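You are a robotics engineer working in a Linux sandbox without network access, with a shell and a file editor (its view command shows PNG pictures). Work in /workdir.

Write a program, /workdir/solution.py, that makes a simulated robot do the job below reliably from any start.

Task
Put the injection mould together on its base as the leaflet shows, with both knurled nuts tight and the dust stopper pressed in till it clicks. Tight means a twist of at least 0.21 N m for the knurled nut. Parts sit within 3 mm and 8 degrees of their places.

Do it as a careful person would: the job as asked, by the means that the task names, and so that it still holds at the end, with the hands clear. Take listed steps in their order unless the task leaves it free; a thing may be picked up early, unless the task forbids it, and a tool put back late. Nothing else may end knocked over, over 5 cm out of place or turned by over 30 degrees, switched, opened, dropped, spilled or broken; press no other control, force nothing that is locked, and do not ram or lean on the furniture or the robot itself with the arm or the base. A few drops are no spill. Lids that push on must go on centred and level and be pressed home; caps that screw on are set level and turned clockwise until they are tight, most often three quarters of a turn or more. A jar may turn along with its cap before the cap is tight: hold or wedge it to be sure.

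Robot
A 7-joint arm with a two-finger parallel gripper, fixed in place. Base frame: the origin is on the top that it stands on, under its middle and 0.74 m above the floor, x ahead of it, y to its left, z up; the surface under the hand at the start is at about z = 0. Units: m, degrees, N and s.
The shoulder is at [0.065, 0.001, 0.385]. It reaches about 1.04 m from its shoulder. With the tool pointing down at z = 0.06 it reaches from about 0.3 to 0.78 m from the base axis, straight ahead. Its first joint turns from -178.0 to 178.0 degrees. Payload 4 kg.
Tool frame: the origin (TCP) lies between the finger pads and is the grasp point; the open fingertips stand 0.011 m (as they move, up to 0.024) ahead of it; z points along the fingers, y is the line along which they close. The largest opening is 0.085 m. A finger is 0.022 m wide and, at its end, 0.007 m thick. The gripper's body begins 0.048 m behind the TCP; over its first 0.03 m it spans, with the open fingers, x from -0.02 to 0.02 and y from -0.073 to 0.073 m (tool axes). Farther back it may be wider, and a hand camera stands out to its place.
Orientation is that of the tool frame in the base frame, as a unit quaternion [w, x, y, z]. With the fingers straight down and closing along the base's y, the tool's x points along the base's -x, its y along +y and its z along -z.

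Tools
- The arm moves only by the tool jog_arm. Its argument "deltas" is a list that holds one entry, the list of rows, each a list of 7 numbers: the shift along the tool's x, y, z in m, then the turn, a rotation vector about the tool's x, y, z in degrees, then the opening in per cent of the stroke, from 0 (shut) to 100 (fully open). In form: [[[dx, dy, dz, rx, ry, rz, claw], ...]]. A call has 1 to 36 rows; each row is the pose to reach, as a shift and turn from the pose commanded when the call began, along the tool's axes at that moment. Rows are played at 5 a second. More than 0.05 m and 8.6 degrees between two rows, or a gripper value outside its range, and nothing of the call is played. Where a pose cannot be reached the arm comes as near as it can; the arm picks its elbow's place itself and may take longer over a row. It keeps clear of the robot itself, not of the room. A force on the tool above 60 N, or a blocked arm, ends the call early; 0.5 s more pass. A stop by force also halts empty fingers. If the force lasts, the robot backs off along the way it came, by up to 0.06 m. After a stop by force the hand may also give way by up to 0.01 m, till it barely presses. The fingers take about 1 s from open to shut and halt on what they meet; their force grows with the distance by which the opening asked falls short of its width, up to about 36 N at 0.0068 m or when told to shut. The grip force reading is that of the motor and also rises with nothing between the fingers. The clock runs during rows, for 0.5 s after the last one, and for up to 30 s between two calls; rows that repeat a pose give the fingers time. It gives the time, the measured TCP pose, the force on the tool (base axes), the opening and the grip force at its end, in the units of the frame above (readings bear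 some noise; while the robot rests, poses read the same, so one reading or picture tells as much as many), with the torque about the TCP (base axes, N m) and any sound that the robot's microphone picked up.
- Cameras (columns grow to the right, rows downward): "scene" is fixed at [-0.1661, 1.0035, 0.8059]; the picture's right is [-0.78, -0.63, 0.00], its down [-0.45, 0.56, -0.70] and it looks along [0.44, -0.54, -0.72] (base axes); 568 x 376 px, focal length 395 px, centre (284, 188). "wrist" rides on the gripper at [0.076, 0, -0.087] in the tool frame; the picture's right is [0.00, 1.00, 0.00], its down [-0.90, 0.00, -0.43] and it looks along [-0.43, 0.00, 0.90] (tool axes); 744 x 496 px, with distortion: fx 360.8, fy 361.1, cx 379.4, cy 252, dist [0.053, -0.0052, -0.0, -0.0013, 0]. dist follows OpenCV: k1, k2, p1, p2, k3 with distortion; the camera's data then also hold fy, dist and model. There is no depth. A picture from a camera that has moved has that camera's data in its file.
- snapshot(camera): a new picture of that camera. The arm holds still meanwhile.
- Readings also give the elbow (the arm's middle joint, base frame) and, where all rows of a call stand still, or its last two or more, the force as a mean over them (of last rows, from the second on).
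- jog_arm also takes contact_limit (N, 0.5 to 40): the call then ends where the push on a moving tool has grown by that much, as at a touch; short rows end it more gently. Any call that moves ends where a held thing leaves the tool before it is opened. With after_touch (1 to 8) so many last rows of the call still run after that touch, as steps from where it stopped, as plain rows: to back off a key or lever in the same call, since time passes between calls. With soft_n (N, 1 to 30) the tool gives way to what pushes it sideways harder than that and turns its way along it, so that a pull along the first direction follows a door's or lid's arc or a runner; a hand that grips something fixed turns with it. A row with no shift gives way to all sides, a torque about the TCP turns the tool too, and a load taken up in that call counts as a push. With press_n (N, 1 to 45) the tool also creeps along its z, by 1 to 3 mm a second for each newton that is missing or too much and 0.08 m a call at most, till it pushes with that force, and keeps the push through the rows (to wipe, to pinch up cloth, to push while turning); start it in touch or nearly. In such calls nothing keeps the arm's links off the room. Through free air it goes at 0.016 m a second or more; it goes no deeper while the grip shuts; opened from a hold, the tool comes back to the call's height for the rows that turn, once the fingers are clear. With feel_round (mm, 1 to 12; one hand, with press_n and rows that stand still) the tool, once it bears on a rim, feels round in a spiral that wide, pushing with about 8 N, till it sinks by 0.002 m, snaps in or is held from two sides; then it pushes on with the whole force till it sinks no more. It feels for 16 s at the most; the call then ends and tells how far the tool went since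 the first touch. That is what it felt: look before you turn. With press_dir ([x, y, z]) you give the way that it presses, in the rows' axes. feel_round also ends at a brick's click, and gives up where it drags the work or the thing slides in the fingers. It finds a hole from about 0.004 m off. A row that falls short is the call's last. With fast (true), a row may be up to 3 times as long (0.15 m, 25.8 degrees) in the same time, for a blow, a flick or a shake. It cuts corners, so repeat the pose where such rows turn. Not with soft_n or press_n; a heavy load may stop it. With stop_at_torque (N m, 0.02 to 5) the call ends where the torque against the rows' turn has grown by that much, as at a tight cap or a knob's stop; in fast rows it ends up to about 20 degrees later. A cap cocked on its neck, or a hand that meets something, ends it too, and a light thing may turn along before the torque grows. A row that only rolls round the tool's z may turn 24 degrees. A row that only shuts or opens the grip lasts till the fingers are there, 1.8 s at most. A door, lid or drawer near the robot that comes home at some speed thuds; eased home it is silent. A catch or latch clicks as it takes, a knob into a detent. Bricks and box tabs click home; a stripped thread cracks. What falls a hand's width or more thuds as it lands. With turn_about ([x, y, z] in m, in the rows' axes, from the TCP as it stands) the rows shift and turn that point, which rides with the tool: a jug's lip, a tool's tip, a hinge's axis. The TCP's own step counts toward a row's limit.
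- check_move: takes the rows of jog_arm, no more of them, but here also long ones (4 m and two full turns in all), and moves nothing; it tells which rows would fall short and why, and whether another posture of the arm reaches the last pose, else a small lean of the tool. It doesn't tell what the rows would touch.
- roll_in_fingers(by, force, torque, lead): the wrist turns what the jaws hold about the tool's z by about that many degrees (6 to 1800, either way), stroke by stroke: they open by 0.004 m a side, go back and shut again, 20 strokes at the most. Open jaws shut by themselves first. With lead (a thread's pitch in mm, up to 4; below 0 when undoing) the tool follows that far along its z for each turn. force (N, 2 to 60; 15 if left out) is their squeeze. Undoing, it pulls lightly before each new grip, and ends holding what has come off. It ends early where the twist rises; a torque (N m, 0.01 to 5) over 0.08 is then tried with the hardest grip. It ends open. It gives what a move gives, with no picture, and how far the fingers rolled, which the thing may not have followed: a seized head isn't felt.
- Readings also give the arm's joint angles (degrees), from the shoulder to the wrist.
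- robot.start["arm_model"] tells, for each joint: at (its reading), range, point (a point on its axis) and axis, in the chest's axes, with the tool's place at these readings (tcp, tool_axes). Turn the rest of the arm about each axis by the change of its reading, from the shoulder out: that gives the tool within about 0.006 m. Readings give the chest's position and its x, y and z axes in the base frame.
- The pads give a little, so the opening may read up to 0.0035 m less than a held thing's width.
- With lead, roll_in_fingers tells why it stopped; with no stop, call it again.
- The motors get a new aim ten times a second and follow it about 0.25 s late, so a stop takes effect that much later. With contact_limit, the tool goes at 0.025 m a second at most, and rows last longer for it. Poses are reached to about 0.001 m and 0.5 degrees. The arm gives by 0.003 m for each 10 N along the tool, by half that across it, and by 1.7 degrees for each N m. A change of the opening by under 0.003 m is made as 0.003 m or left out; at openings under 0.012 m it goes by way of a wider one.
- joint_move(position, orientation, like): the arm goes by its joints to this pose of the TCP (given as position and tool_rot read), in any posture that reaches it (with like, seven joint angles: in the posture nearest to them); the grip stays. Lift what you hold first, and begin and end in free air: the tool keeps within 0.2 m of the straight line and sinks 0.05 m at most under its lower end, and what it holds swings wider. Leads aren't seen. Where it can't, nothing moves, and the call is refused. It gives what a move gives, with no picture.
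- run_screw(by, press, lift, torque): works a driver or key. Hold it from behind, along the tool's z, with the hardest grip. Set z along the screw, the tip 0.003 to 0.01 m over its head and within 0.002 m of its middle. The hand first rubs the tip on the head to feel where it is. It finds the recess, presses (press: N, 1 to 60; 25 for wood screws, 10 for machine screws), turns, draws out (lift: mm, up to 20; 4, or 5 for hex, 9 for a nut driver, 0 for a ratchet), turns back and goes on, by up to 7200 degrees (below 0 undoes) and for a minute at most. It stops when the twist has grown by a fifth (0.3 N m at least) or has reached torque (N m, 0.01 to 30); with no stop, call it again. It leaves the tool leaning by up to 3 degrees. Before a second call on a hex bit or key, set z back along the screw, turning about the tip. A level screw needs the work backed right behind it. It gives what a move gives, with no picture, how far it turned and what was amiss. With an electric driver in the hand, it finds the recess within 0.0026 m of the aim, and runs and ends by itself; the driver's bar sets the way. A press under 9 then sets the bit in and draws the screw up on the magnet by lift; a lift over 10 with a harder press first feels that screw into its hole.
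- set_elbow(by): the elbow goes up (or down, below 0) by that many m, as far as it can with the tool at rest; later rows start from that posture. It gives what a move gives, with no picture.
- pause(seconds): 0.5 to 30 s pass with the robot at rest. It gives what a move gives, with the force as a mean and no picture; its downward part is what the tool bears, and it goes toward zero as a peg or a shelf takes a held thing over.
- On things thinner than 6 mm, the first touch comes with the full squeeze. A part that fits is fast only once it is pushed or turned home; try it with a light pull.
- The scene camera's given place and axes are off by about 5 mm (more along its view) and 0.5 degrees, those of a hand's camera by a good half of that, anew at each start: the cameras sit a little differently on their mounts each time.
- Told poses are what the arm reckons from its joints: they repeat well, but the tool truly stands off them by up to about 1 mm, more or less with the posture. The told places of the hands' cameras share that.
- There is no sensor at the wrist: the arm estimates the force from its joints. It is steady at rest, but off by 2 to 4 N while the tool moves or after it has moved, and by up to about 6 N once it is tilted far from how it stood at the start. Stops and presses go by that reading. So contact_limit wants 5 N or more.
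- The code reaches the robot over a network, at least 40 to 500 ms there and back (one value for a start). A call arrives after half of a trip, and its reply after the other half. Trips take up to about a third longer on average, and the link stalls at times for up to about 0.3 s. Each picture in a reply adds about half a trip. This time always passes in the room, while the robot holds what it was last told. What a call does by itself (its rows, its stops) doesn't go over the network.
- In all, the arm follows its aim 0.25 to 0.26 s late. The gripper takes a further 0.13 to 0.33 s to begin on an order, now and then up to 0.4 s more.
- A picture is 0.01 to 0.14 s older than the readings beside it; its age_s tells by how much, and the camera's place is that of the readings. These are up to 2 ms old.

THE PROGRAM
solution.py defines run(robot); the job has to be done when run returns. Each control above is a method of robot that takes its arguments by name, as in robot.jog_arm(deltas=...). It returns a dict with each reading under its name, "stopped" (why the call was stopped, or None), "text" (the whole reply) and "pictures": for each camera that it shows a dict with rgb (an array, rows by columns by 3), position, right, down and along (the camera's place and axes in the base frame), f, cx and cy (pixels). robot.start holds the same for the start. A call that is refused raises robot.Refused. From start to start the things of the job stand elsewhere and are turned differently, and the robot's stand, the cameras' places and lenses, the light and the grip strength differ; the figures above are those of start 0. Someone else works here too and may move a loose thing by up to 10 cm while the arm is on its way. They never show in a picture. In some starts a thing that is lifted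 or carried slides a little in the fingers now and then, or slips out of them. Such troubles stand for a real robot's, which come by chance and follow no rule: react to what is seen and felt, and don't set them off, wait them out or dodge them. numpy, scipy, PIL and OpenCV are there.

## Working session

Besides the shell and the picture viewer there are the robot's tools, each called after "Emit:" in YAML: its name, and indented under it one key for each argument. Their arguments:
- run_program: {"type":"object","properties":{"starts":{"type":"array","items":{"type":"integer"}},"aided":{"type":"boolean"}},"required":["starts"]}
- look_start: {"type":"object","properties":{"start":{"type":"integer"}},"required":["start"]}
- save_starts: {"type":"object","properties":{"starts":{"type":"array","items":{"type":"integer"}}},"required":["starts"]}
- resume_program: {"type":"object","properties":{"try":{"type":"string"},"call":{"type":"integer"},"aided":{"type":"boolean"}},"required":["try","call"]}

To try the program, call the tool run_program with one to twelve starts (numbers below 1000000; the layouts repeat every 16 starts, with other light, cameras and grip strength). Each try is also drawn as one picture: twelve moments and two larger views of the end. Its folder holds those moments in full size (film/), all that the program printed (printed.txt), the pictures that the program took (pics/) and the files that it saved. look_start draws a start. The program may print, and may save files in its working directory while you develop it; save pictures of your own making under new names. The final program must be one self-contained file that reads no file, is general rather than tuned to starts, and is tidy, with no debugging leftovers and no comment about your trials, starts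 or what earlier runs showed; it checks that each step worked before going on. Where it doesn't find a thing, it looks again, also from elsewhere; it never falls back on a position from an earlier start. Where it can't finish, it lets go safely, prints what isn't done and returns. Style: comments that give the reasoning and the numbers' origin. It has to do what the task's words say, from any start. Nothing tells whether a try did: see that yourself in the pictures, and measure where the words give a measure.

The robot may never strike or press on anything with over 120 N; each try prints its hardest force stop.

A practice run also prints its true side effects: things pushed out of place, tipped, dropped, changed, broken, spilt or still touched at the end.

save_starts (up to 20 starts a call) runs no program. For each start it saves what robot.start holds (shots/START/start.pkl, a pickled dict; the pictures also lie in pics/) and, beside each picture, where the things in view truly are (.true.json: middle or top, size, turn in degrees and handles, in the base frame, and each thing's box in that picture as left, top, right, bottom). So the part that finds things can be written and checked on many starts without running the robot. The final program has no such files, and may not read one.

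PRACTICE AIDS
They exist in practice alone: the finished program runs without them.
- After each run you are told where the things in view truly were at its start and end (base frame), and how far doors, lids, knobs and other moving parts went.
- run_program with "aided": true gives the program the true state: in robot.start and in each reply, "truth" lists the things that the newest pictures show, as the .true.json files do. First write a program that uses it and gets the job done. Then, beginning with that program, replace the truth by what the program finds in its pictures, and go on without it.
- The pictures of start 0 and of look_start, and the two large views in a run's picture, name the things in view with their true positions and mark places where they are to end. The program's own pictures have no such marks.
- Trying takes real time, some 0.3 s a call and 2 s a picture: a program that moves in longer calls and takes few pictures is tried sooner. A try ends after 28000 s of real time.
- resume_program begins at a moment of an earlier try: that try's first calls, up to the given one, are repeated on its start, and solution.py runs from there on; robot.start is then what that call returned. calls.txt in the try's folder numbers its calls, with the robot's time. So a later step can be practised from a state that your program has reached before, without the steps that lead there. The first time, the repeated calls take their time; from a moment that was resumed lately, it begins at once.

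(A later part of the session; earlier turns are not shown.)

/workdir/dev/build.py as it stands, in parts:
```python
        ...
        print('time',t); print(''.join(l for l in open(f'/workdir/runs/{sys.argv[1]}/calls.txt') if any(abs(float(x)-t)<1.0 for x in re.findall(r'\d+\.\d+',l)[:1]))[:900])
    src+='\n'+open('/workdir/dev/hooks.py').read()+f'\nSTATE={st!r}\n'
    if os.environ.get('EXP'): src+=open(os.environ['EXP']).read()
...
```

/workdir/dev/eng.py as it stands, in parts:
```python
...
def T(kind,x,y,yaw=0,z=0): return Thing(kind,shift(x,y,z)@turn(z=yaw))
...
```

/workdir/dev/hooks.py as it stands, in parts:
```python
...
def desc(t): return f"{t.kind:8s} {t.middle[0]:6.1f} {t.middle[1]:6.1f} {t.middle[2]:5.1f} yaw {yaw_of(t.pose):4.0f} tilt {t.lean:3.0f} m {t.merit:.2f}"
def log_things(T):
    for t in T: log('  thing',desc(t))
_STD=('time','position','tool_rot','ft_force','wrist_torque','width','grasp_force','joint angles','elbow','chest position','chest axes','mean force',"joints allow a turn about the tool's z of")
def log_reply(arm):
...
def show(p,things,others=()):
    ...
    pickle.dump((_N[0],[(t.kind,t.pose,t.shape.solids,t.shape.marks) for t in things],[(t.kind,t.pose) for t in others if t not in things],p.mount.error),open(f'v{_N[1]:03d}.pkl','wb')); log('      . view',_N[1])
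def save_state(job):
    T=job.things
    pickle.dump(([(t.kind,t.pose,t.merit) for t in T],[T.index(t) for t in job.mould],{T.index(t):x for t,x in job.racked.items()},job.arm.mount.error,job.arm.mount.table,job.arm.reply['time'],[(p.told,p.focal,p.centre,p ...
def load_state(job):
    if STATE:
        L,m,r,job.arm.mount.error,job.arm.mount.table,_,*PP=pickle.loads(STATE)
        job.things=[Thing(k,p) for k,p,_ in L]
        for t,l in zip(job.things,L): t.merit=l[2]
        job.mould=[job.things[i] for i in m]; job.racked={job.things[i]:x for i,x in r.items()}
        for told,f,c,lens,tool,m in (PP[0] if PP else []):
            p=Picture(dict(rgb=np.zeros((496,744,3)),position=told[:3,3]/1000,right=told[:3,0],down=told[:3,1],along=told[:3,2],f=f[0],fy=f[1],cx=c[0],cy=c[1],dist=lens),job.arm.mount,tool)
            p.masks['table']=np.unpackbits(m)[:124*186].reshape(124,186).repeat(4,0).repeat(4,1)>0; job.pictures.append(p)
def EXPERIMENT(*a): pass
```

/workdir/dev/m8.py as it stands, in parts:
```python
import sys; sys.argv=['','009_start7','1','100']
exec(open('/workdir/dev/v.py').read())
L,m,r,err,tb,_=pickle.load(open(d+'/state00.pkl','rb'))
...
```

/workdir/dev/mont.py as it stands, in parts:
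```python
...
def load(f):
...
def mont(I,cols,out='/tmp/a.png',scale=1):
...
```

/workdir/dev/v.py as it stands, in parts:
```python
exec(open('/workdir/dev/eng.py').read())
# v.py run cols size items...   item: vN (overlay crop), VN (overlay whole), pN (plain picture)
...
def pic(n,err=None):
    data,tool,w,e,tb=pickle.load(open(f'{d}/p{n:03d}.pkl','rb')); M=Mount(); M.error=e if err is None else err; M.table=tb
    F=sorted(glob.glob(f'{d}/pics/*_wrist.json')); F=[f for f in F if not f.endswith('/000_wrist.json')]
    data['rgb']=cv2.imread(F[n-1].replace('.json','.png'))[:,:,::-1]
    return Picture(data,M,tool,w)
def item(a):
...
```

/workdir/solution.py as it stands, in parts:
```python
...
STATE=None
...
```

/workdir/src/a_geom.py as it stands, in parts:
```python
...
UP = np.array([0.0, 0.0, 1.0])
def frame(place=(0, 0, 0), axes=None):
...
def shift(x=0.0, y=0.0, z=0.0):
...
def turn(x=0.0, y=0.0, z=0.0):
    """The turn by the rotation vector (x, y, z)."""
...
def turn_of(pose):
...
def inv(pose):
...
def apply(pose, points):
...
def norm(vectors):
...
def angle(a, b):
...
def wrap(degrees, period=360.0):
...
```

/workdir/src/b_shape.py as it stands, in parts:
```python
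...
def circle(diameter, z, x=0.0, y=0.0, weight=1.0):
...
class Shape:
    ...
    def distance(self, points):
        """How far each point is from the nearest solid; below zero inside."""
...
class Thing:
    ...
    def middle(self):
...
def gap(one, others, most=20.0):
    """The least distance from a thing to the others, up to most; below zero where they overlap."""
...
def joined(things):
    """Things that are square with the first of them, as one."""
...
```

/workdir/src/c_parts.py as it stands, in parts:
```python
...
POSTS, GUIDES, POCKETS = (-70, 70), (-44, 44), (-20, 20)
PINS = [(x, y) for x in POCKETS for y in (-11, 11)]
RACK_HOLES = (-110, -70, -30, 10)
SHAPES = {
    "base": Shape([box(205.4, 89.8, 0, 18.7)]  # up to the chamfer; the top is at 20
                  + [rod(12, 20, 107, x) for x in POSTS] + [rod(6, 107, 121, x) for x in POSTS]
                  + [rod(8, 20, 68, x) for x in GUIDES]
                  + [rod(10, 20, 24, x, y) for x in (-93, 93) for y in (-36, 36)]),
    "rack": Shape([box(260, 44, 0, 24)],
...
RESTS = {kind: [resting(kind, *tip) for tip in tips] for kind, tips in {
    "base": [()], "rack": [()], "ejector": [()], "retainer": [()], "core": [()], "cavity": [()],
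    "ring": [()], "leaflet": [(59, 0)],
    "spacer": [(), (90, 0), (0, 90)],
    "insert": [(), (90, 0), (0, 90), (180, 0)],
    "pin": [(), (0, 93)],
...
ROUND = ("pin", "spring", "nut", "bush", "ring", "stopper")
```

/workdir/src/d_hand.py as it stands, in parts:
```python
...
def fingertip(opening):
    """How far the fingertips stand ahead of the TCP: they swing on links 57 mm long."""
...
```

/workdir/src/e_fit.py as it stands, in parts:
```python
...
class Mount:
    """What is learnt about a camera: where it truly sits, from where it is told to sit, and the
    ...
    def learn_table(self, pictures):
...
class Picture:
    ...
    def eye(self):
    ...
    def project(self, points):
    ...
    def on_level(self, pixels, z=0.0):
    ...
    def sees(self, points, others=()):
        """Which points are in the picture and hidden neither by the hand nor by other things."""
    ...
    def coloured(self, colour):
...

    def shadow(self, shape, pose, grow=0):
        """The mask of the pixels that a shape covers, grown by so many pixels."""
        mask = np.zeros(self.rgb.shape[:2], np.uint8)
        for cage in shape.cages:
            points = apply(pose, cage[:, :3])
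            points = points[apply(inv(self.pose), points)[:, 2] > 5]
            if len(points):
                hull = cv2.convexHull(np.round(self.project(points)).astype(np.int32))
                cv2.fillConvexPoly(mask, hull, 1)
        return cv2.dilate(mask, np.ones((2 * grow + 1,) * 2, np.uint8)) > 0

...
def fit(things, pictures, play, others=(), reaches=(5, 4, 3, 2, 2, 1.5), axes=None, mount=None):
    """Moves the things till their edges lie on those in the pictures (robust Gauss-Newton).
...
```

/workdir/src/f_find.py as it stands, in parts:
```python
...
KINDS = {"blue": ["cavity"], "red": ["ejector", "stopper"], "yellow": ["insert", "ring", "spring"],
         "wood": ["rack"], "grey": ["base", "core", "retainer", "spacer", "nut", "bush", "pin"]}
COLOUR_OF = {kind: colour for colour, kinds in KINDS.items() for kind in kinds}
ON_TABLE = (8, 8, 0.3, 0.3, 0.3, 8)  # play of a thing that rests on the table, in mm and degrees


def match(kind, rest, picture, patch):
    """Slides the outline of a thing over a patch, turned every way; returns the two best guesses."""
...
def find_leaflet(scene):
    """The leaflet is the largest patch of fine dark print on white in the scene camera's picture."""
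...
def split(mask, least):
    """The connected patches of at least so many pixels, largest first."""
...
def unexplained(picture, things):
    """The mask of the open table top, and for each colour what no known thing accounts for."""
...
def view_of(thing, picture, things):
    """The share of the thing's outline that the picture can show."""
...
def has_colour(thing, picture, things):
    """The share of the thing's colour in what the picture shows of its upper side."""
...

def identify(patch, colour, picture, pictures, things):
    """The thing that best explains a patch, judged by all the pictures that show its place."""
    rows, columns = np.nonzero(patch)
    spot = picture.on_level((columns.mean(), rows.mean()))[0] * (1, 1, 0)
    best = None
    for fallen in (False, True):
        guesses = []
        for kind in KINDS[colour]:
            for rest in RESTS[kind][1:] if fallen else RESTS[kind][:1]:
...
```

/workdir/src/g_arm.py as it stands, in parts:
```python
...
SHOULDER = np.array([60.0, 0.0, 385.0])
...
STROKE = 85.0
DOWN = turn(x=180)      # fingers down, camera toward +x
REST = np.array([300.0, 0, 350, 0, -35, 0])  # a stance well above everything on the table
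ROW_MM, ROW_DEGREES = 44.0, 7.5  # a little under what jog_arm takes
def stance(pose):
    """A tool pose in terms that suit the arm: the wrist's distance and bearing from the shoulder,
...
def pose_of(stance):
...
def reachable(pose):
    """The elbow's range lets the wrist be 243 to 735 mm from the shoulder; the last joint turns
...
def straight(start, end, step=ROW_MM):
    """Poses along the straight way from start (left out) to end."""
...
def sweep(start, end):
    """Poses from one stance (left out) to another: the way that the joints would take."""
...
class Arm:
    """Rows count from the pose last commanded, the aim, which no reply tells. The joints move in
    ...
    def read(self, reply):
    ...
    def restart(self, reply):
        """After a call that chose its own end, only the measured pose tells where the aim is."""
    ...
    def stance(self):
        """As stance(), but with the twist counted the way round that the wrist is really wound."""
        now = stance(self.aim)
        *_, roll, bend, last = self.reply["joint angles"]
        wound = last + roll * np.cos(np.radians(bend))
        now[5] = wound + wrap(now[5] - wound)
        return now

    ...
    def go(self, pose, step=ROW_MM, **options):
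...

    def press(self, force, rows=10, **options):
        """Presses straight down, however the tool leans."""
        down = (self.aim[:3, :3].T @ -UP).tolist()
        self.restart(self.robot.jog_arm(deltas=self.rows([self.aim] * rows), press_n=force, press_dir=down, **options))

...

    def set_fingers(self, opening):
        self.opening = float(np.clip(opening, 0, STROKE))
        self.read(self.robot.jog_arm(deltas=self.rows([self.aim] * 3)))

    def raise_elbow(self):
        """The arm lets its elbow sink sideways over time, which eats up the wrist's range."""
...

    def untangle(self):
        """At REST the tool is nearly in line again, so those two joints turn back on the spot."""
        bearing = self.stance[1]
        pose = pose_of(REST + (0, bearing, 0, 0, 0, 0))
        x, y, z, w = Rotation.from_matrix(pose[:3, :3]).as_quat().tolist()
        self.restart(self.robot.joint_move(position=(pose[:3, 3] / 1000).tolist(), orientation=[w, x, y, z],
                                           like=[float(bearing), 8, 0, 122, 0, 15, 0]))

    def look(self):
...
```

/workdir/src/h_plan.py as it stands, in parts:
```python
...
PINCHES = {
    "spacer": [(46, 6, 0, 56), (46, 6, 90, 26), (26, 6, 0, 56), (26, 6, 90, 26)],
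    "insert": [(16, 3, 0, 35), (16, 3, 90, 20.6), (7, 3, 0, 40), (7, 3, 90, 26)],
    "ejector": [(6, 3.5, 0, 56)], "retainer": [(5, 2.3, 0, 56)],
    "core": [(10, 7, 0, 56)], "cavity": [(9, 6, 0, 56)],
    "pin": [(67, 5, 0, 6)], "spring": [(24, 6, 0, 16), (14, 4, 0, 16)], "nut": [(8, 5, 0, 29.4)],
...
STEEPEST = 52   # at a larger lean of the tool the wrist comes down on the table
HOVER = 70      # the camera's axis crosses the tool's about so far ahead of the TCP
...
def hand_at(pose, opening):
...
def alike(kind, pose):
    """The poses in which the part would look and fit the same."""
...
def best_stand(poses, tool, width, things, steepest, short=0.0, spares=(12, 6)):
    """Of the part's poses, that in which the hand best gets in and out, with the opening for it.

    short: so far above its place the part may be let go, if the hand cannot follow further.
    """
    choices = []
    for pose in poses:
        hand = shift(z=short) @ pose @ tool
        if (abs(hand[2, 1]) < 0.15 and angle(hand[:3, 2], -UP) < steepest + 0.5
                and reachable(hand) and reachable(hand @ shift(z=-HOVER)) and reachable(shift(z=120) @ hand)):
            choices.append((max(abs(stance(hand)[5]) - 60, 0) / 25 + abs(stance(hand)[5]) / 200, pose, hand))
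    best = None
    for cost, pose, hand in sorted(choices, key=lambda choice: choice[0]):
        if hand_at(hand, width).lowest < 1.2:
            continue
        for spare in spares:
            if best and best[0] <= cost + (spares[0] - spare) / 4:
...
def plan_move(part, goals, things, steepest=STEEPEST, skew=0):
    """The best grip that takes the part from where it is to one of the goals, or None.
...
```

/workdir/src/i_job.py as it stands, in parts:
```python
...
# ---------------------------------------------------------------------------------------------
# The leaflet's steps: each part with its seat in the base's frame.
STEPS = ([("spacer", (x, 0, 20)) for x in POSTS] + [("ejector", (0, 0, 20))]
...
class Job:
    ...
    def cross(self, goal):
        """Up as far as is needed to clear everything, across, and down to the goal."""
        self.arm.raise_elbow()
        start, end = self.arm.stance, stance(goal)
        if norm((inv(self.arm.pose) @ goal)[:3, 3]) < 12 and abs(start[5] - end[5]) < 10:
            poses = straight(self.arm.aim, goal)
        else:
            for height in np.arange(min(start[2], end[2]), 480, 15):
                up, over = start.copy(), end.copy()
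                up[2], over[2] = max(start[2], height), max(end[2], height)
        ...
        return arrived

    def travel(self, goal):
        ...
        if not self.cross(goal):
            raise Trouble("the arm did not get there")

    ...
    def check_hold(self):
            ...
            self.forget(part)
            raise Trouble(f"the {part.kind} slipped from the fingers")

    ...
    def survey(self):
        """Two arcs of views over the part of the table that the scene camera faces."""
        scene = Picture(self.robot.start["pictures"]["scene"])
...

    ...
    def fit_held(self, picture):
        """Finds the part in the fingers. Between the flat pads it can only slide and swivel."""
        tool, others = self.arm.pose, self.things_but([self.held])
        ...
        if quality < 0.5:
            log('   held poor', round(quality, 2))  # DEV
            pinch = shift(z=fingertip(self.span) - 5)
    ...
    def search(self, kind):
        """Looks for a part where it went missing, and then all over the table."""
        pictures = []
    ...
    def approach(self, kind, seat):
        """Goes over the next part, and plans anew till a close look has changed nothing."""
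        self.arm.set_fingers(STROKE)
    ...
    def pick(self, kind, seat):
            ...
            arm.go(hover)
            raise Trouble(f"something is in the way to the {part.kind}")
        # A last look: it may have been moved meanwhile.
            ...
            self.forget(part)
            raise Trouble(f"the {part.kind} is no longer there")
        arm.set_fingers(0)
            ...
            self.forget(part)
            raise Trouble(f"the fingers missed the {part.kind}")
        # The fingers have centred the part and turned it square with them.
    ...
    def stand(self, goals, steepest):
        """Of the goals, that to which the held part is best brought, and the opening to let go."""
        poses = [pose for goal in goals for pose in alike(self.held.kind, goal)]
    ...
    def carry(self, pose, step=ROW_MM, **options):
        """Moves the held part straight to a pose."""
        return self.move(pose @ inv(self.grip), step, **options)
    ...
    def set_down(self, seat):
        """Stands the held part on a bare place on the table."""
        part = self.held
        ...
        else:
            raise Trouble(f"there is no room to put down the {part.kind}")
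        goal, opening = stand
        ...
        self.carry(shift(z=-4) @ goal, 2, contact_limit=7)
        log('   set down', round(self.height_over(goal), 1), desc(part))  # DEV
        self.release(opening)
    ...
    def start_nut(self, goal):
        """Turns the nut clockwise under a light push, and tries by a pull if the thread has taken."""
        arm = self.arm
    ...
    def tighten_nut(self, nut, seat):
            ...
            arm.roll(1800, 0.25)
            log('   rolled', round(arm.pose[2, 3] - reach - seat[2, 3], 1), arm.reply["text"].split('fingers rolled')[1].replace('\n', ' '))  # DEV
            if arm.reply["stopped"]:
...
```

View /tmp/a.png

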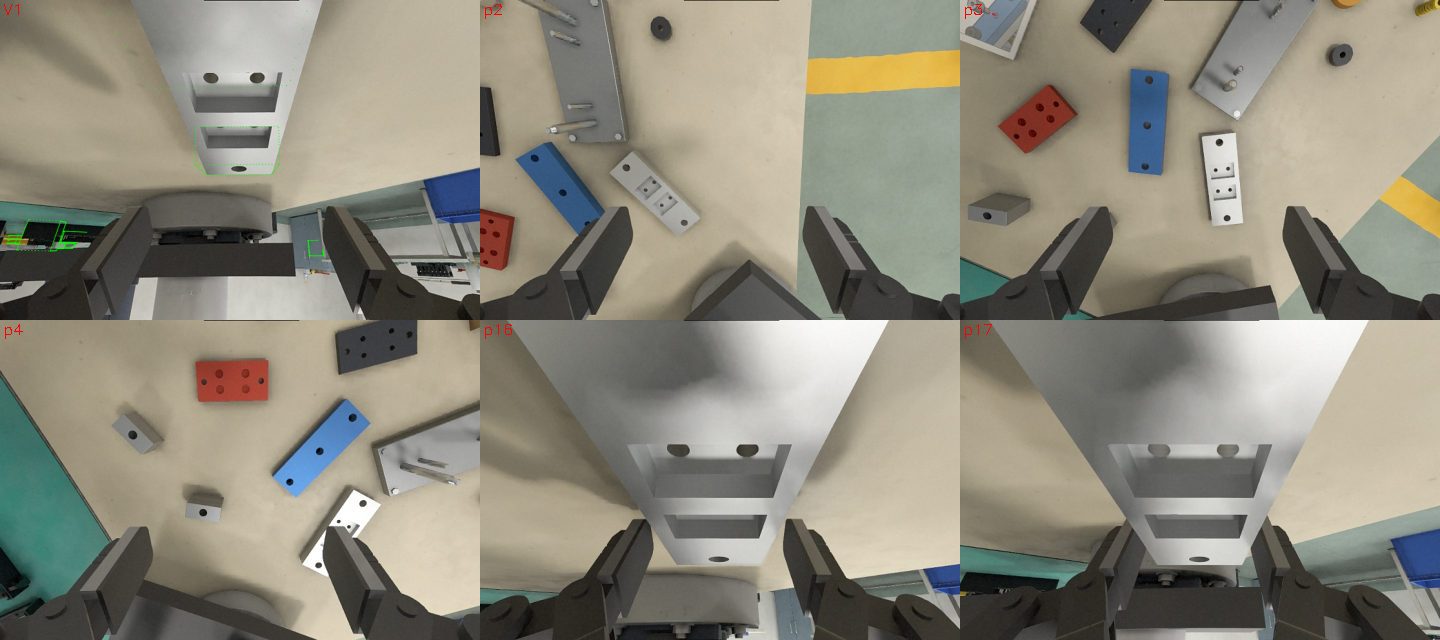

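```bash
cd /workdir && mkdir -p data && cat > dev/keep.sh <<'EOF'
#!/bin/bash
# keep the pictures of runs safe, named by picture number
for r in "$@"; do mkdir -p /workdir/data/$r; n=0; for f in $(ls /workdir/runs/$r/pics/*_wrist.png | grep -v '/000_' | sort -V); do n=$((n+1)); cp -n $f /workdir/data/$r/$(printf %03d $n).png; done; done
EOF
chmod +x dev/keep.sh; dev/keep.sh 017_start{0,1,2,4,5,6} 015_start{3,7}; du -sh data; ls runs/017_start5/pics | head -4; ls runs/017_start5/pics | grep scene | head -3
python - <<'EOF'
s=open('dev/v.py').read()
s=s.replace("""    F=sorted(glob.glob(f'{d}/pics/*_wrist.json')); F=[f for f in F if not f.endswith('/000_wrist.json')]
    data['rgb']=cv2.imread(F[n-1].replace('.json','.png'))[:,:,::-1]
""","""    if not os.path.exists(f'/workdir/data/{run}'): os.system(f'/workdir/dev/keep.sh {run}')
    data['rgb']=cv2.imread(f'/workdir/data/{run}/{n:03d}.png')[:,:,::-1]
""")
open('dev/v.py','w').write(s)
open('dev/eng.py','a').write('''
def rp(run,n,M=None):
    data,tool,w,e,tb=pickle.load(open(f'/workdir/runs/{run}/p{n:03d}.pkl','rb'))
    if M is None: M=Mount(); M.error=e; M.table=tb
    data['rgb']=cv2.imread(f'/workdir/data/{run}/{n:03d}.png')[:,:,::-1]
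    return Picture(data,M,tool,w)
''')
EOF
cat > /tmp/t.py <<'EOF'
exec(open('/workdir/dev/eng.py').read())
ims=[]
for run,ns in (('017_start5',(2,3)),('017_start4',(2,3))):
    M=rp(run,15).mount
    for n in ns:
        p=rp(run,n,M); im=p.rgb[:,:,::-1].astype(np.uint8).copy(); im[p.coloured('grey')]=(255,0,255); ims.append(im[:,100:700])
mont([cv2.resize(i,None,fx=.7,fy=.7) for i in ims],4)
EOF
OMP_NUM_THREADS=1 python /tmp/t.py
```

```text
424M	data
000_scene.json
000_scene.png
000_wrist.json
000_wrist.png
000_scene.json
000_scene.png
```

View /tmp/a.png

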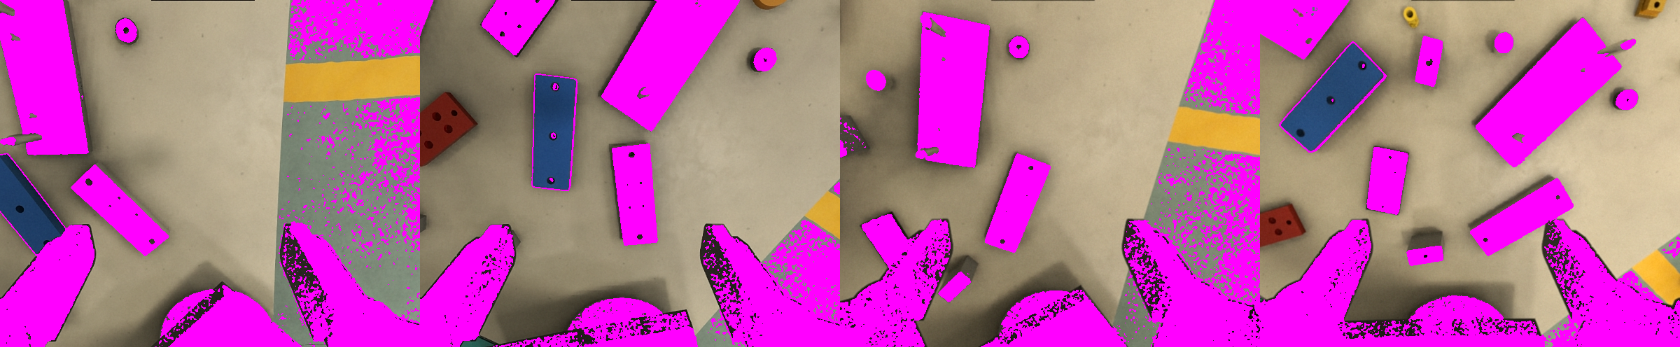

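```bash
cd /workdir && grep -B9 -A9 '!! trouble the .* slipped' runs/017_start0/log.txt | grep -v 'refit\| \. [mv]' | sed 's/T \[[^]]*\]//; s/q \[[^]]*\]//' | cut -c1-190; grep -h 'refit pin' runs/017_start{0,1,6}/log.txt | awk '{printf "%s/%s ", $11, $13}'; grep -h 'refit pin\|plan pin' runs/017_start0/log.txt | tail -4 | cut -c1-120
```

```text
      . t 76.5 p [237.6 815.4 104.4] F [-1.2, 1.3, 0.0]  w 55.9 g 34.4  
      . picture 17
   held 0.82 [-23.73   0.3   54.92] moved [-0.33  0.3   0.32] [-0.02  0.52  0.23]
      . t 79.8 p [ 49.2 678.6 117.9] F [-2.3, 2.0, 1.3]  w 2.7 g 1.1  stopped in row 7: the held thing left the tool; the commanded pose is now the measured one
      . t 79.8 p [ 49.2 678.6 117.9] F [-2.3, 2.0, 1.3]  w 2.7 g 1.1  stopped in row 7: the held thing left the tool; the commanded pose is now the measured one
      . t 81.8 p [ 50.3 679.4 121.2] F [-2.4, 1.7, 1.4]  w 0.0 g 26.2  
!! trouble the spacer slipped from the fingers [ 50.3 679.4 121.2] 81.8
      . t 84.0 p [ 50.7 680.1 184.4] F [-2.2, 1.5, 1.0]  w 0.0 g 25.7  
      . t 86.3 p [ 50.8 680.  184.4] F [-2.2, 1.5, 1.0]  w 85.2 g 0.0  
 plan spacer    344.3  835.1  25.9 yaw  131 tilt   0 m 0.75 stance [715.41  79.22  60.37 -23.13 -29.73 -37.86] 26 38
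      . t 91.3 p [304.5 800.1 116.1] F [0.2, 1.8, 0.2]  w 85.2 g 0.1  
      . t 94.3 p [304.2 800.2 116.5] F [-0.5, 1.9, 0.4]  w 85.2 g 0.1  out of reach, approached as far as the arm can: row 1
      . picture 18
--
      . picture 46
   last look 0.41 0.0 0.29 [-0.1  -0.11  0.  ]
      . t 319.6 p [398.9 371.8  97. ] F [-0.5, -0.9, 0.1]  w 6.0 g 34.1  
   grasp 6.0 tilt 0 off [-0.43 -0.18  0.25]
      . t 321.4 p [398.4 372.4 116.9] F [-0.7, 0.1, 0.0]  w 0.0 g 26.6  stopped in row 6: the held thing left the tool; the commanded pose is now the measured one
      . t 321.4 p [398.4 372.4 116.9] F [-0.7, 0.1, 0.0]  w 0.0 g 26.6  stopped in row 6: the held thing left the tool; the commanded pose is now the measured one
      . t 322.6 p [398.4 372.4 116.9] F [-0.8, 0.1, 0.0]  w 0.0 g 25.8  
!! trouble the pin slipped from the fingers [398.4 372.4 116.9] 322.6
      . t 324.7 p [398.4 372.5 177.3] F [-1.1, 0.4, -1.3]  w 0.0 g 26.3  
      . t 327.1 p [398.4 372.4 177.1] F [-1.0, 0.3, -1.4]  w 85.2 g 0.0  
 plan pin       387.3  333.7  48.0 yaw -107 tilt   0 m 0.00 stance [467.44  45.58  96.76  -0.04  -0.    -2.3 ] 6 18
      . t 328.2 p [386.5 333.8 166.5] F [-1.0, 1.9, 0.0]  w 85.2 g 0.1  
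      . picture 47
0.29/0.68 0.29/0.67 0.15/0.69 0.15/0.7 0.00/0.66 0.00/0.69 0.00/0.66 0.00/0.67 0.06/0.72 0.03/0.72 0.12/0.72 0.00/0.74    refit pin       375.7  295.2  48.0 yaw -107 tilt   0 m 0.15 edges 0.69 moved [-0.12 -0.37  0.  ]
 plan pin       364.3  257.3  47.9 yaw -107 tilt   0 m 0.00 stance [398.19  40.24  96.75  -0.03  -0.05   3.05] 6 18
 plan pin       364.4  257.1  48.0 yaw -107 tilt   0 m 0.00 stance [398.21  40.24  96.81  -0.07  -0.03   3.02] 6 18
   refit pin       364.1  256.8  48.0 yaw -107 tilt   0 m 0.15 edges 0.7 moved [-0.29 -0.21  0.  ]
```

```bash
cd /workdir && python - <<'EOF'
s=open('src/c_parts.py').read()
s+='''PLATES = ("ejector", "retainer", "core", "cavity")
COUNTS = {**dict.fromkeys(RESTS, 1), "spacer": 2, "pin": 4, "spring": 2, "insert": 2, "nut": 2}


def lacking(kind, things):
    return sum(thing.kind == kind for thing in things) < COUNTS[kind]
'''
open('src/c_parts.py','w').write(s)

s=open('src/f_find.py').read()
a=s.index("def identify(")
s=s[:a]+'''def judge(thing, pictures, things, play, reaches=(3, 2, 1.5)):
    """Fits a thing to the nearest pictures that show its place, and gives it a merit from 0 to 1:
    the share of its edges that are found, if it has the right colour."""
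    share = 0.3 if thing.kind == "pin" or thing.lowest > 5 else 0.6
    witnesses = [picture for picture in pictures if view_of(thing, picture, things) > share]
    witnesses = sorted(witnesses, key=lambda picture: norm(picture.eye - thing.middle))[:4]
    thing.merit = fit([thing], witnesses, play, things, reaches)[0] if witnesses else 0.0
    if witnesses and thing.kind != "pin":  # a polished pin has the colour of what is round it
        thing.merit *= min(1, 2 * np.mean([has_colour(thing, picture, things) for picture in witnesses]))
    return thing.merit


def identify(patch, colour, picture, pictures, things):
    """The things that may explain a patch, best first, judged by all pictures of its place."""
    rows, columns = np.nonzero(patch)
    spot = picture.on_level((columns.mean(), rows.mean()))[0] * (1, 1, 0)
    found = []
    for fallen in (False, True):
        guesses = []
        for kind in KINDS[colour]:
            for rest in RESTS[kind][1:] * lacking(kind, things) if fallen else RESTS[kind][:1]:
                # Only the top of a metal part may show its colour, and patches may run together.
                if 0.12 < patch.sum() / (picture.shadow(SHAPES[kind], shift(*spot) @ rest).sum() + 1) < 2.5:
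                    guesses += match(kind, rest, picture, patch)
        for _, thing in sorted(guesses, key=lambda guess: -guess[0])[:5]:
            if view_of(thing, picture, things) > 0.5:
                play = FALLEN if fallen else ON_TABLE
                fit([thing], [picture], play, things, (4, 3, 2))
                judge(thing, pictures, things, play)
                explains = (picture.shadow(thing.shape, thing.pose, 2) & patch).sum() / patch.sum()
                thing.merit *= min(1, 1.3 * explains) * (0.9 if fallen else 1)
                DBG(thing, explains)  # DEV
                found.append(thing)
        if any(thing.merit > 0.6 for thing in found):
            break
    return sorted(found, key=lambda thing: -thing.merit)


def scan(picture, pictures, things, least, colours=tuple(KINDS)):
    """Adds what is new in the picture to the list of things, if its merit is at least so high."""

    def believed(thing):
        # A piece of a large part can look like a fallen small one, so those are believed last.
        if thing.merit < least or (thing.lean > 5 and least > 0.45):
            return False
        # A small part may lie in a hole of a part of another colour.
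        rivals = [other for other in things if COLOUR_OF.get(other.kind, colour) == colour]
        return (lacking(thing.kind, things) or (thing.merit > 0.6 and thing.lean < 5)) and gap(thing, rivals) > -4

    table, masks = unexplained(picture, things)
    for colour in colours:
        mask = masks[colour]
        while patches := split(mask, 20):
            patch = patches[0]
            key = cv2.boundingRect(patch.astype(np.uint8))
            around = (cv2.dilate(patch.astype(np.uint8), np.ones((7, 7))) > 0) & ~patch
            # A sliver of the floor, the wall or the leaflet has the table on one side only.
            if key not in picture.guesses and table[around].mean() > 0.72:
                picture.guesses[key] = identify(patch, colour, picture, pictures, things)
            thing = next(filter(believed, picture.guesses.get(key, ())), None)
            if thing:
                things.append(thing)
            mask &= ~(picture.shadow(thing.shape, thing.pose, 2) if thing else patch)
'''
s=s.replace("ON_TABLE = (8, 8, 0.3, 0.3, 0.3, 8)  # play of a thing that rests on the table, in mm and degrees\n",
"""# How far a guess may be off, along and about x, y and z, in mm and degrees.
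ON_TABLE, FALLEN, IN_HOLE = (8, 8, 0.3, 0.3, 0.3, 8), (5, 5, 0.5, 3, 3, 8), (0.6, 0.6, 2, 0.7, 0.7, 0.7)
""")
open('src/f_find.py','w').write(s)

s=open('src/h_plan.py').read()
s=s.replace("abs(hand[2, 1]) < 0.15 and ","abs(hand[2, 1]) < 0.75 and ")
open('src/h_plan.py','w').write(s)
EOF
cat > src/i_bench.py <<'EOF'


# ---------------------------------------------------------------------------------------------
# What is known about the table.
# ---------------------------------------------------------------------------------------------
class Trouble(Exception):
    """A move did not work out; the step can be tried again."""


class Bench:
    def __init__(self):
        self.things = [Thing("stand", np.eye(4))]
        self.mould = []      # the base and the parts that are home on it
        self.pictures = []   # those of the survey; they tell where the table top is
        self.last_seen = {}  # for each kind, where one went missing

    def known(self, kind):
        return [thing for thing in self.things if thing.kind == kind]

    def loose(self, kind):
        return [thing for thing in self.known(kind) if thing not in self.mould]

    def but(self, *left_out):
        return [thing for thing in self.things if thing not in left_out]

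    def forget(self, thing):
        self.things.remove(thing)
        self.last_seen[thing.kind] = thing.middle

    def set_leaflet(self, scene):
        if leaflet := find_leaflet(scene):
            self.things = self.but(*self.known("leaflet"), *self.known("prop"))
            self.things += [leaflet, Thing("prop", leaflet.pose @ inv(RESTS["leaflet"][0]))]

    def take_stock(self, scene, pictures):
        """Finds everything in the survey. The large coloured things come first, since seeing
        them from several places tells how the cameras truly sit."""
        self.pictures, mount = pictures, pictures[0].mount
        mount.learn_table(pictures)
        fixed = list(self.things)
        for picture in pictures:
            scan(picture, [picture], self.things, 0.46, ("blue", "red", "wood"))
            picture.guesses.clear()
        marks = [thing for thing in self.things if thing.kind in ("cavity", "ejector", "rack")]
        self.things = fixed + marks
        if marks:
            fit(marks, pictures, ON_TABLE, fixed, (8, 6, 4, 3, 2, 1.5), mount=mount)
            fit(marks, [scene], [0.01] * 6, fixed, (6, 5, 4, 3, 2, 1.5), mount=scene.mount)
            self.set_leaflet(scene)
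        self.take_in(pictures, (0.62, 0.5, 0.42, 0.3))

    def take_in(self, pictures, merits=(0.4,), seat=None):
        """Adds what the pictures show of new things, the clearest first."""
        for least in merits:
            for picture in pictures:
                scan(picture, pictures, self.things, least)
            if least == merits[0]:
                self.try_holes(pictures, seat)

    def try_holes(self, pictures, seat):
        """Looks for missing parts where they stand off the table: the pins in their rack, which
        may lie either way round, and the part that is due on its way down to its seat."""
        guesses = [Thing("pin", rack.pose @ shift(side * x, 0, 10))
                   for rack in self.known("rack") for side in (1, -1) for x in RACK_HOLES]
        if seat:
            guesses += [Thing(seat.kind, shift(z=lift) @ seat.pose) for lift in np.arange(0, 125 - seat.pose[2, 3], 3)]
        guesses = [thing for thing in guesses
                   if lacking(thing.kind, self.things) and judge(thing, pictures, self.things, IN_HOLE) > 0.42]
        for thing in sorted(guesses, key=lambda thing: -thing.merit):
            if lacking(thing.kind, self.things) and gap(thing, self.known(thing.kind)) > 0:
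                self.things.append(thing)
                log('   hole', desc(thing))  # DEV

    def calibrate(self, close):
        """Close views from all sides fix the base, and the camera's seat on the hand."""
        marks = [thing for thing in self.things if thing.kind in ("base", "ring", *PLATES) and all(
            view_of(thing, picture, self.things) < 0.6 or has_colour(thing, picture, self.things) > 0.5
            for picture in close)]
        quality = fit(marks, close + self.pictures, (3, 3, 0.3, 0.03, 0.03, 3), self.things, (4, 3, 2, 2, 1.5), mount=close[0].mount)
        log('calibrated', np.round(quality, 2))  # DEV
        self.pictures += close

    def refit(self, thing, picture):
        """Fits a loose thing anew; false if the picture shows that it is no longer there."""
        if view_of(thing, picture, self.things) < (0.35 if thing.kind == "pin" else 0.65):
            return True
        if thing.lean > 5 or thing.lowest > 2:
            play = (1.5, 1.5, 0.2, 0.5, 0.5, 0.5) if thing.kind == "pin" and thing.lean < 5 else (3, 3, 0.7, 3, 3, 6)
        else:
            play = (3, 3, 0.2, 0.2, 0.2, 3)
        before = thing.middle  # DEV
        judge(thing, [picture], self.things, play, (6, 4, 3, 2, 1.5))
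        log('   refit', desc(thing), 'moved', thing.middle - before)  # DEV
        return thing.merit > (0.35 if thing.kind == "pin" else 0.27)

    def update(self, picture, held=None):
        """Brings what is known up to date with a new picture: things may have been moved."""
        for thing in self.but(*self.mould, held):
            if thing.kind in COLOUR_OF and not self.refit(thing, picture):
                log('   gone', desc(thing))  # DEV
                self.forget(thing)
        self.take_in([picture])

    def mould_shift(self, picture):
        """How the mould seems moved in this picture. The error of the arm and of the camera's
        place is the same for the held part, so it drops out between the two."""
        whole = joined(self.mould)
        before = whole.pose
        quality = fit([whole], [picture], (0.7, 0.7, 0.3, 0.1, 0.1, 0.3), self.but(*self.mould), (3, 2, 1.5, 1.5))[0]
        log('   mould', round(quality, 2), (inv(before) @ whole.pose)[:3, 3], turn_of(inv(before) @ whole.pose))  # DEV
        return whole.pose @ inv(before)

    def free_spots(self, part):
        """Bare places on the table, within easy reach, nearest to the part first."""
        room = part.shape.radius + 40
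        ring = circle(2 * room - 40, 0)[::3, :3]
        spots = []
        for reach, bearing in itertools.product(range(360, 660, 30), range(-100, 101, 5)):
            spot = apply(turn(z=bearing), (reach, 0, 0)) + SHOULDER * (1, 1, 0)
            if (all(other.shape.distance(apply(inv(other.pose), [spot + 10 * UP]))[0] > room for other in self.but(part))
                    and any(picture.shows_table(spot + ring) for picture in self.pictures)):
                spots.append(spot)
        return sorted(spots, key=lambda spot: norm(spot - part.middle))

    def stages(self, part, seat):
        """Sets of poses on the table from which the part is easier to take to its seat, if given."""
        spots = self.free_spots(part)[:3]
        for spot in spots:
            goals = [shift(*spot) @ turn(z=yaw) for yaw in ([0] if part.kind in ROUND else range(0, 180, 30))]
            yield [goal for goal in goals if not seat or plan_seating(Thing(part.kind, goal), seat, self.but(part))]
        # What is upside down is first laid on its side.
        for spot, rest in itertools.product(spots, RESTS[part.kind]):
            if part.lean > 110 and abs(rest[2, 2]) < 0.1:
                yield [shift(*spot) @ turn(z=yaw) @ rest for yaw in range(0, 360, 30)]

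    def plan(self, seat, hand):
        """The part to take next, and how: straight to the seat if that can be done, else to a
        better place on the table; failing that, a neighbour that is in the way goes first."""
        parts = sorted(self.loose(seat.kind), key=lambda part: (part.merit < 0.45, norm(part.middle - hand)))
        # A part that has fallen onto the mould must be off it before another goes on.
        parts = [part for part in parts if gap(part, self.mould) < 3 and part.middle[2] > 25] or parts
        for part in parts:
            if plan := plan_seating(part, seat, self.things):
                return part, plan
        neighbours = [thing for thing in self.but(*self.mould, *parts) if thing.kind in PINCHES
                      and seat.kind not in PLATES and thing.lowest < 2 and gap(thing, parts, 50) < 50]
        for part in parts + sorted(neighbours, key=lambda thing: gap(thing, parts, 50)):
            skews = (0, 15, 30) if part.kind in ("spacer", "insert") or part.lean > 45 else (0,)
            for goals, skew in itertools.product(self.stages(part, part in parts and seat), skews):
                if plan := goals and plan_move(part, goals, self.things, skew=skew):
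                    return part, plan
        return parts[0], None
EOF
git mv -k src/i_job.py src/j_job.py 2>/dev/null || mv src/i_job.py src/j_job.py
cat >> src/h_plan.py <<'EOF'


def steepest_for(kind):
    """A nut is turned about the tool's axis, so the tool must stand upright on it."""
    return 0 if kind == "nut" else STEEPEST


def plan_seating(part, seat, things):
    return plan_move(part, [seat.pose], things, steepest_for(part.kind))


def plan_hook(plate, things):
    """For a plate that lies across at the edge of the arm's reach: where the shut fingers hook
    the far side near one end, and where they draw it to. That turns the plate by some 40 degrees."""
    others = [thing for thing in things if thing is not plate]
    fixed = [thing for thing in others if thing.kind not in PINCHES]
    pose = max(alike(plate.kind, plate.pose), key=lambda pose: pose[:2, 1] @ (plate.middle - SHOULDER)[:2])
    choices = []
    for end, lean, behind in itertools.product((1, -1), range(0, 51, 5), range(14, 50, 3)):
        tool = (pose @ shift(end * (plate.shape.high[0] - 18), plate.shape.high[1] + behind)
                @ turn(z=90) @ turn(y=-lean) @ DOWN)
        tool = shift(z=3 - hand_at(tool, 0).lowest) @ tool
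        drawn = shift(*(-(behind + 45) * pose[:3, 1])) @ tool
        if reachable(tool) and reachable(shift(z=HOVER) @ tool) and gap(hand_at(tool, 0), things) > 5:
            turned = Thing(plate.kind, pose @ shift(y=-22) @ turn(z=-end * 40))
            if min(gap(turned, fixed), gap(hand_at(drawn, 0), fixed)) > 5:
                choices.append((lean / 5 + behind / 3 - min(gap(turned, others), gap(hand_at(drawn, 0), others)), tool, drawn))
    return min(choices, key=lambda choice: choice[0])[1:] if choices else None
EOF
python - <<'EOF'
s=open('/workdir/src/e_fit.py').read()
s=s.replace('''    def shadow(self''','''    def shows_table(self, points):
        if not self.sees(points).all():
            return False
        columns, rows = np.round(self.project(points)).astype(int).T
        return self.coloured("table")[rows, columns].all()

    def shadow(self''')
open('/workdir/src/e_fit.py','w').write(s)
EOF
cat > src/j_job.py <<'EOF'


# ---------------------------------------------------------------------------------------------
# The job.
# ---------------------------------------------------------------------------------------------
# The leaflet's steps: each part with its seat in the base's frame.
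STEPS = ([("spacer", (x, 0, 20)) for x in POSTS] + [("ejector", (0, 0, 20))]
         + [("pin", (x, y, 26)) for x, y in PINS] + [("retainer", (0, 0, 32))]
         + [("spring", (x, 0, 42)) for x in GUIDES] + [("core", (0, 0, 72))]
         + [("insert", (x, 0, 82)) for x in POCKETS] + [("cavity", (0, 0, 92))]
         + [("nut", (x, 0, 110)) for x in POSTS]
         + [("bush", (0, 0, 92)), ("ring", (0, 0, 110)), ("stopper", (0, 0, 118))])
HOME = 2.7  # a part is home within so much of its seat; the task allows 3
# A nut slips 3 mm over its stud and meets the thread 7 mm above its seat; the stopper meets its
# catch 2 mm above its own. Up to these heights they are in, but still loose.
ENTERED = {"nut": 8.7, "stopper": 4.5}


class Job:
    def __init__(self, robot):
        self.robot, self.arm, self.bench = robot, Arm(robot), Bench()
        self.held, self.grip = None, None  # the part in the fingers, and its pose in the tool's frame
        self.span = 0.0                    # the opening at which it is held

    # ----- moving about -----

    def room(self, pose):
        """The free space round the hand and what it holds, with the tool at this pose. A strip
        40 mm high over the table is kept free for what has not been seen."""
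        movers = [hand_at(pose, self.arm.width)]
        if self.held:
            movers.append(Thing(self.held.kind, pose @ self.grip))
        return min(min(gap(mover, self.bench.but(self.held), 15), mover.lowest - 40) for mover in movers)

    def cross(self, goal):
        """Up as far as is needed to clear everything, across, and down to the goal."""
        self.arm.raise_elbow()
        start, end = self.arm.stance, stance(goal)
        if norm((inv(self.arm.pose) @ goal)[:3, 3]) < 12 and abs(start[5] - end[5]) < 10:
            poses = straight(self.arm.aim, goal)
        else:
            for height in np.arange(min(start[2], end[2]), 480, 15):
                up, over = start.copy(), end.copy()
                up[2], over[2] = max(start[2], height), max(end[2], height)
                across = sweep(up, over)
                if all(self.room(pose) > 12 for pose in [pose_of(up), *across]):
                    break
            poses = sweep(start, up) * int(up[2] > start[2]) + across + sweep(over, end) * int(over[2] > end[2])
        poses = SLIP(self, poses)  # DEV
        arrived = self.arm.play(poses)
        self.check_hold()
        self.arm.raise_elbow()
        return arrived

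    def travel(self, goal):
        if self.cross(goal) and not self.arm.tangled:
            return
        log('   untangle', self.arm.reply["joint angles"], self.arm.reply["stopped"])  # DEV
        self.cross(pose_of(REST + (0, self.arm.stance[1], 0, 0, 0, 0)))
        self.arm.untangle()
        self.check_hold()
        # Leaning sideways is left to the last: it is what swings the wrist round.
        over = pose_of(stance(goal) * (1, 1, 1, 0, 1, 1) + (0, 0, 100, 0, 0, 0))
        if reachable(over) and self.room(over) > 12:
            self.cross(over)
        if not self.cross(goal):
            raise Trouble("the arm did not get there")

    def move(self, pose, step=ROW_MM, **options):
        arrived = self.arm.go(pose, step, **options)
        self.check_hold()
        return arrived

    def carry(self, pose, step=ROW_MM, **options):
        """Moves the held part straight to a pose."""
        return self.move(pose @ inv(self.grip), step, **options)

    def rise(self, by):
        if self.arm.pose[2, 3] < 280:
            self.move(shift(z=by) @ self.arm.pose, 10)

    def check_hold(self):
        if not self.held:
            return
        self.held.pose = self.arm.pose @ self.grip
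        if self.arm.reply["stopped"]:
            self.arm.set_fingers(0)
        if self.arm.width < self.span - 3:
            part, self.held = self.held, None
            self.bench.forget(part)
            raise Trouble(f"the {part.kind} slipped from the fingers")

    # ----- looking -----

    def look_from(self, view):
        self.travel(view)
        return self.arm.look()

    def survey(self):
        """Two arcs of views over the part of the table that the scene camera faces."""
        scene = Picture(self.robot.start["pictures"]["scene"])
        x, y, _ = scene.on_level(scene.centre)[0] - SHOULDER
        bearing = np.degrees(np.arctan2(y, x))
        arcs = [[(reach, np.clip(bearing + off, -100, 100), height, 0, swing, 0) for off in offs]
                for reach, height, swing, offs in ((280, 310, -10, (-70, -35, 0, 35, 70)),
                                                   (385, 340, -35, (56, 28, 0, -28, -56)))]
        if self.arm.stance[1] > bearing:
            arcs = [arc[::-1] for arc in arcs]
        return [pose_of(view) for view in arcs[0] + arcs[1]]

    def views_of(self, spot):
        """Tool poses that look at a spot from three sides."""
        bearing = np.degrees(np.arctan2(spot[1], spot[0] - SHOULDER[0]))
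        for twist in (0, 110, -110):
            for swing in (0, -15, 15, -30, 30, -45):
                view = shift(*spot) @ turn(z=bearing) @ turn(y=swing) @ turn(z=twist) @ DOWN @ shift(z=-190)
                if reachable(view) and self.room(view) > 12:
                    yield view
                    break

    def take_stock(self):
        bench, scene = self.bench, Picture(self.robot.start["pictures"]["scene"])
        bench.set_leaflet(scene)
        bench.take_stock(scene, [self.look_from(view) for view in self.survey()])
        log_things(bench.things)  # DEV
        base = max(bench.known("base"), key=lambda thing: thing.merit)
        bench.mould = [base]
        views = [base.pose @ turn(z=yaw) @ shift(-20, 0, 190) @ DOWN for yaw in (0, 90, 180, 270)]
        views = sorted(filter(reachable, views), key=lambda view: stance(view)[5])
        bench.calibrate([self.look_from(view) for view in views])

    def search(self, seat):
        """Looks for a part where it went missing, and then all over the table."""
        bench, kind, pictures = self.bench, seat.kind, []
        self.arm.set_fingers(STROKE)
        if kind in bench.last_seen:
            spot = bench.last_seen.pop(kind)
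            pictures = [self.look_from(view) for view in self.views_of(spot * (1, 1, 0.4))]
            SEARCHED(self, seat, spot)  # DEV
            for picture in pictures:
                bench.update(picture)
                picture.guesses.clear()
            bench.take_in(pictures, seat=seat)
        if lacking(kind, bench.things):
            pictures += [self.look_from(view) for view in self.survey()]
            bench.take_in(pictures, (0.5, 0.4, 0.3), seat)
        log('   searched', [desc(thing) for thing in bench.loose(kind)])  # DEV
        if not bench.loose(kind):
            raise Trouble(f"there is no {kind} in sight")

    def fit_held(self, picture):
        """Finds the part in the fingers. Between the flat pads it can only slide and swivel."""
        tool, others = self.arm.pose, self.bench.but(self.held)

        def fitted(grip, play):
            part = Thing(self.held.kind, tool @ grip)
            return fit([part], [picture], play, others, axes=tool[:3, :3])[0], inv(tool) @ part.pose

        before = self.grip
        quality, self.grip = fitted(before, (1.5, 0.5, 0.4, 0.3, 1.5, 0.5))
        if quality < 0.5:
            log('   held poor', round(quality, 2))  # DEV
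            pinch = shift(z=fingertip(self.span) - 5)
            for x, z, swivel in itertools.product(range(-12, 13, 4), (0, 5), range(-20, 21, 10)):
                guess = fitted(shift(x, 0, z) @ pinch @ turn(y=swivel) @ inv(pinch) @ before, (3, 0.5, 2, 0.3, 5, 0.5))
                if guess[0] > quality + 0.02:
                    quality, self.grip = guess
        self.held.pose = tool @ self.grip
        log('   held', round(quality, 2), self.grip[:3, 3], 'moved', self.grip[:3, 3] - before[:3, 3], turn_of(self.grip @ inv(before)))  # DEV
        show(picture, [self.held], self.bench.things)  # DEV
        return quality

    # ----- taking a part -----

    def approach(self, seat):
        """Goes over the next part, and plans anew till a close look has changed nothing."""
        self.arm.set_fingers(STROKE)
        for looks in range(6):
            if not self.bench.loose(seat.kind):
                break
            part, plan = self.bench.plan(seat, self.arm.pose[:3, 3])
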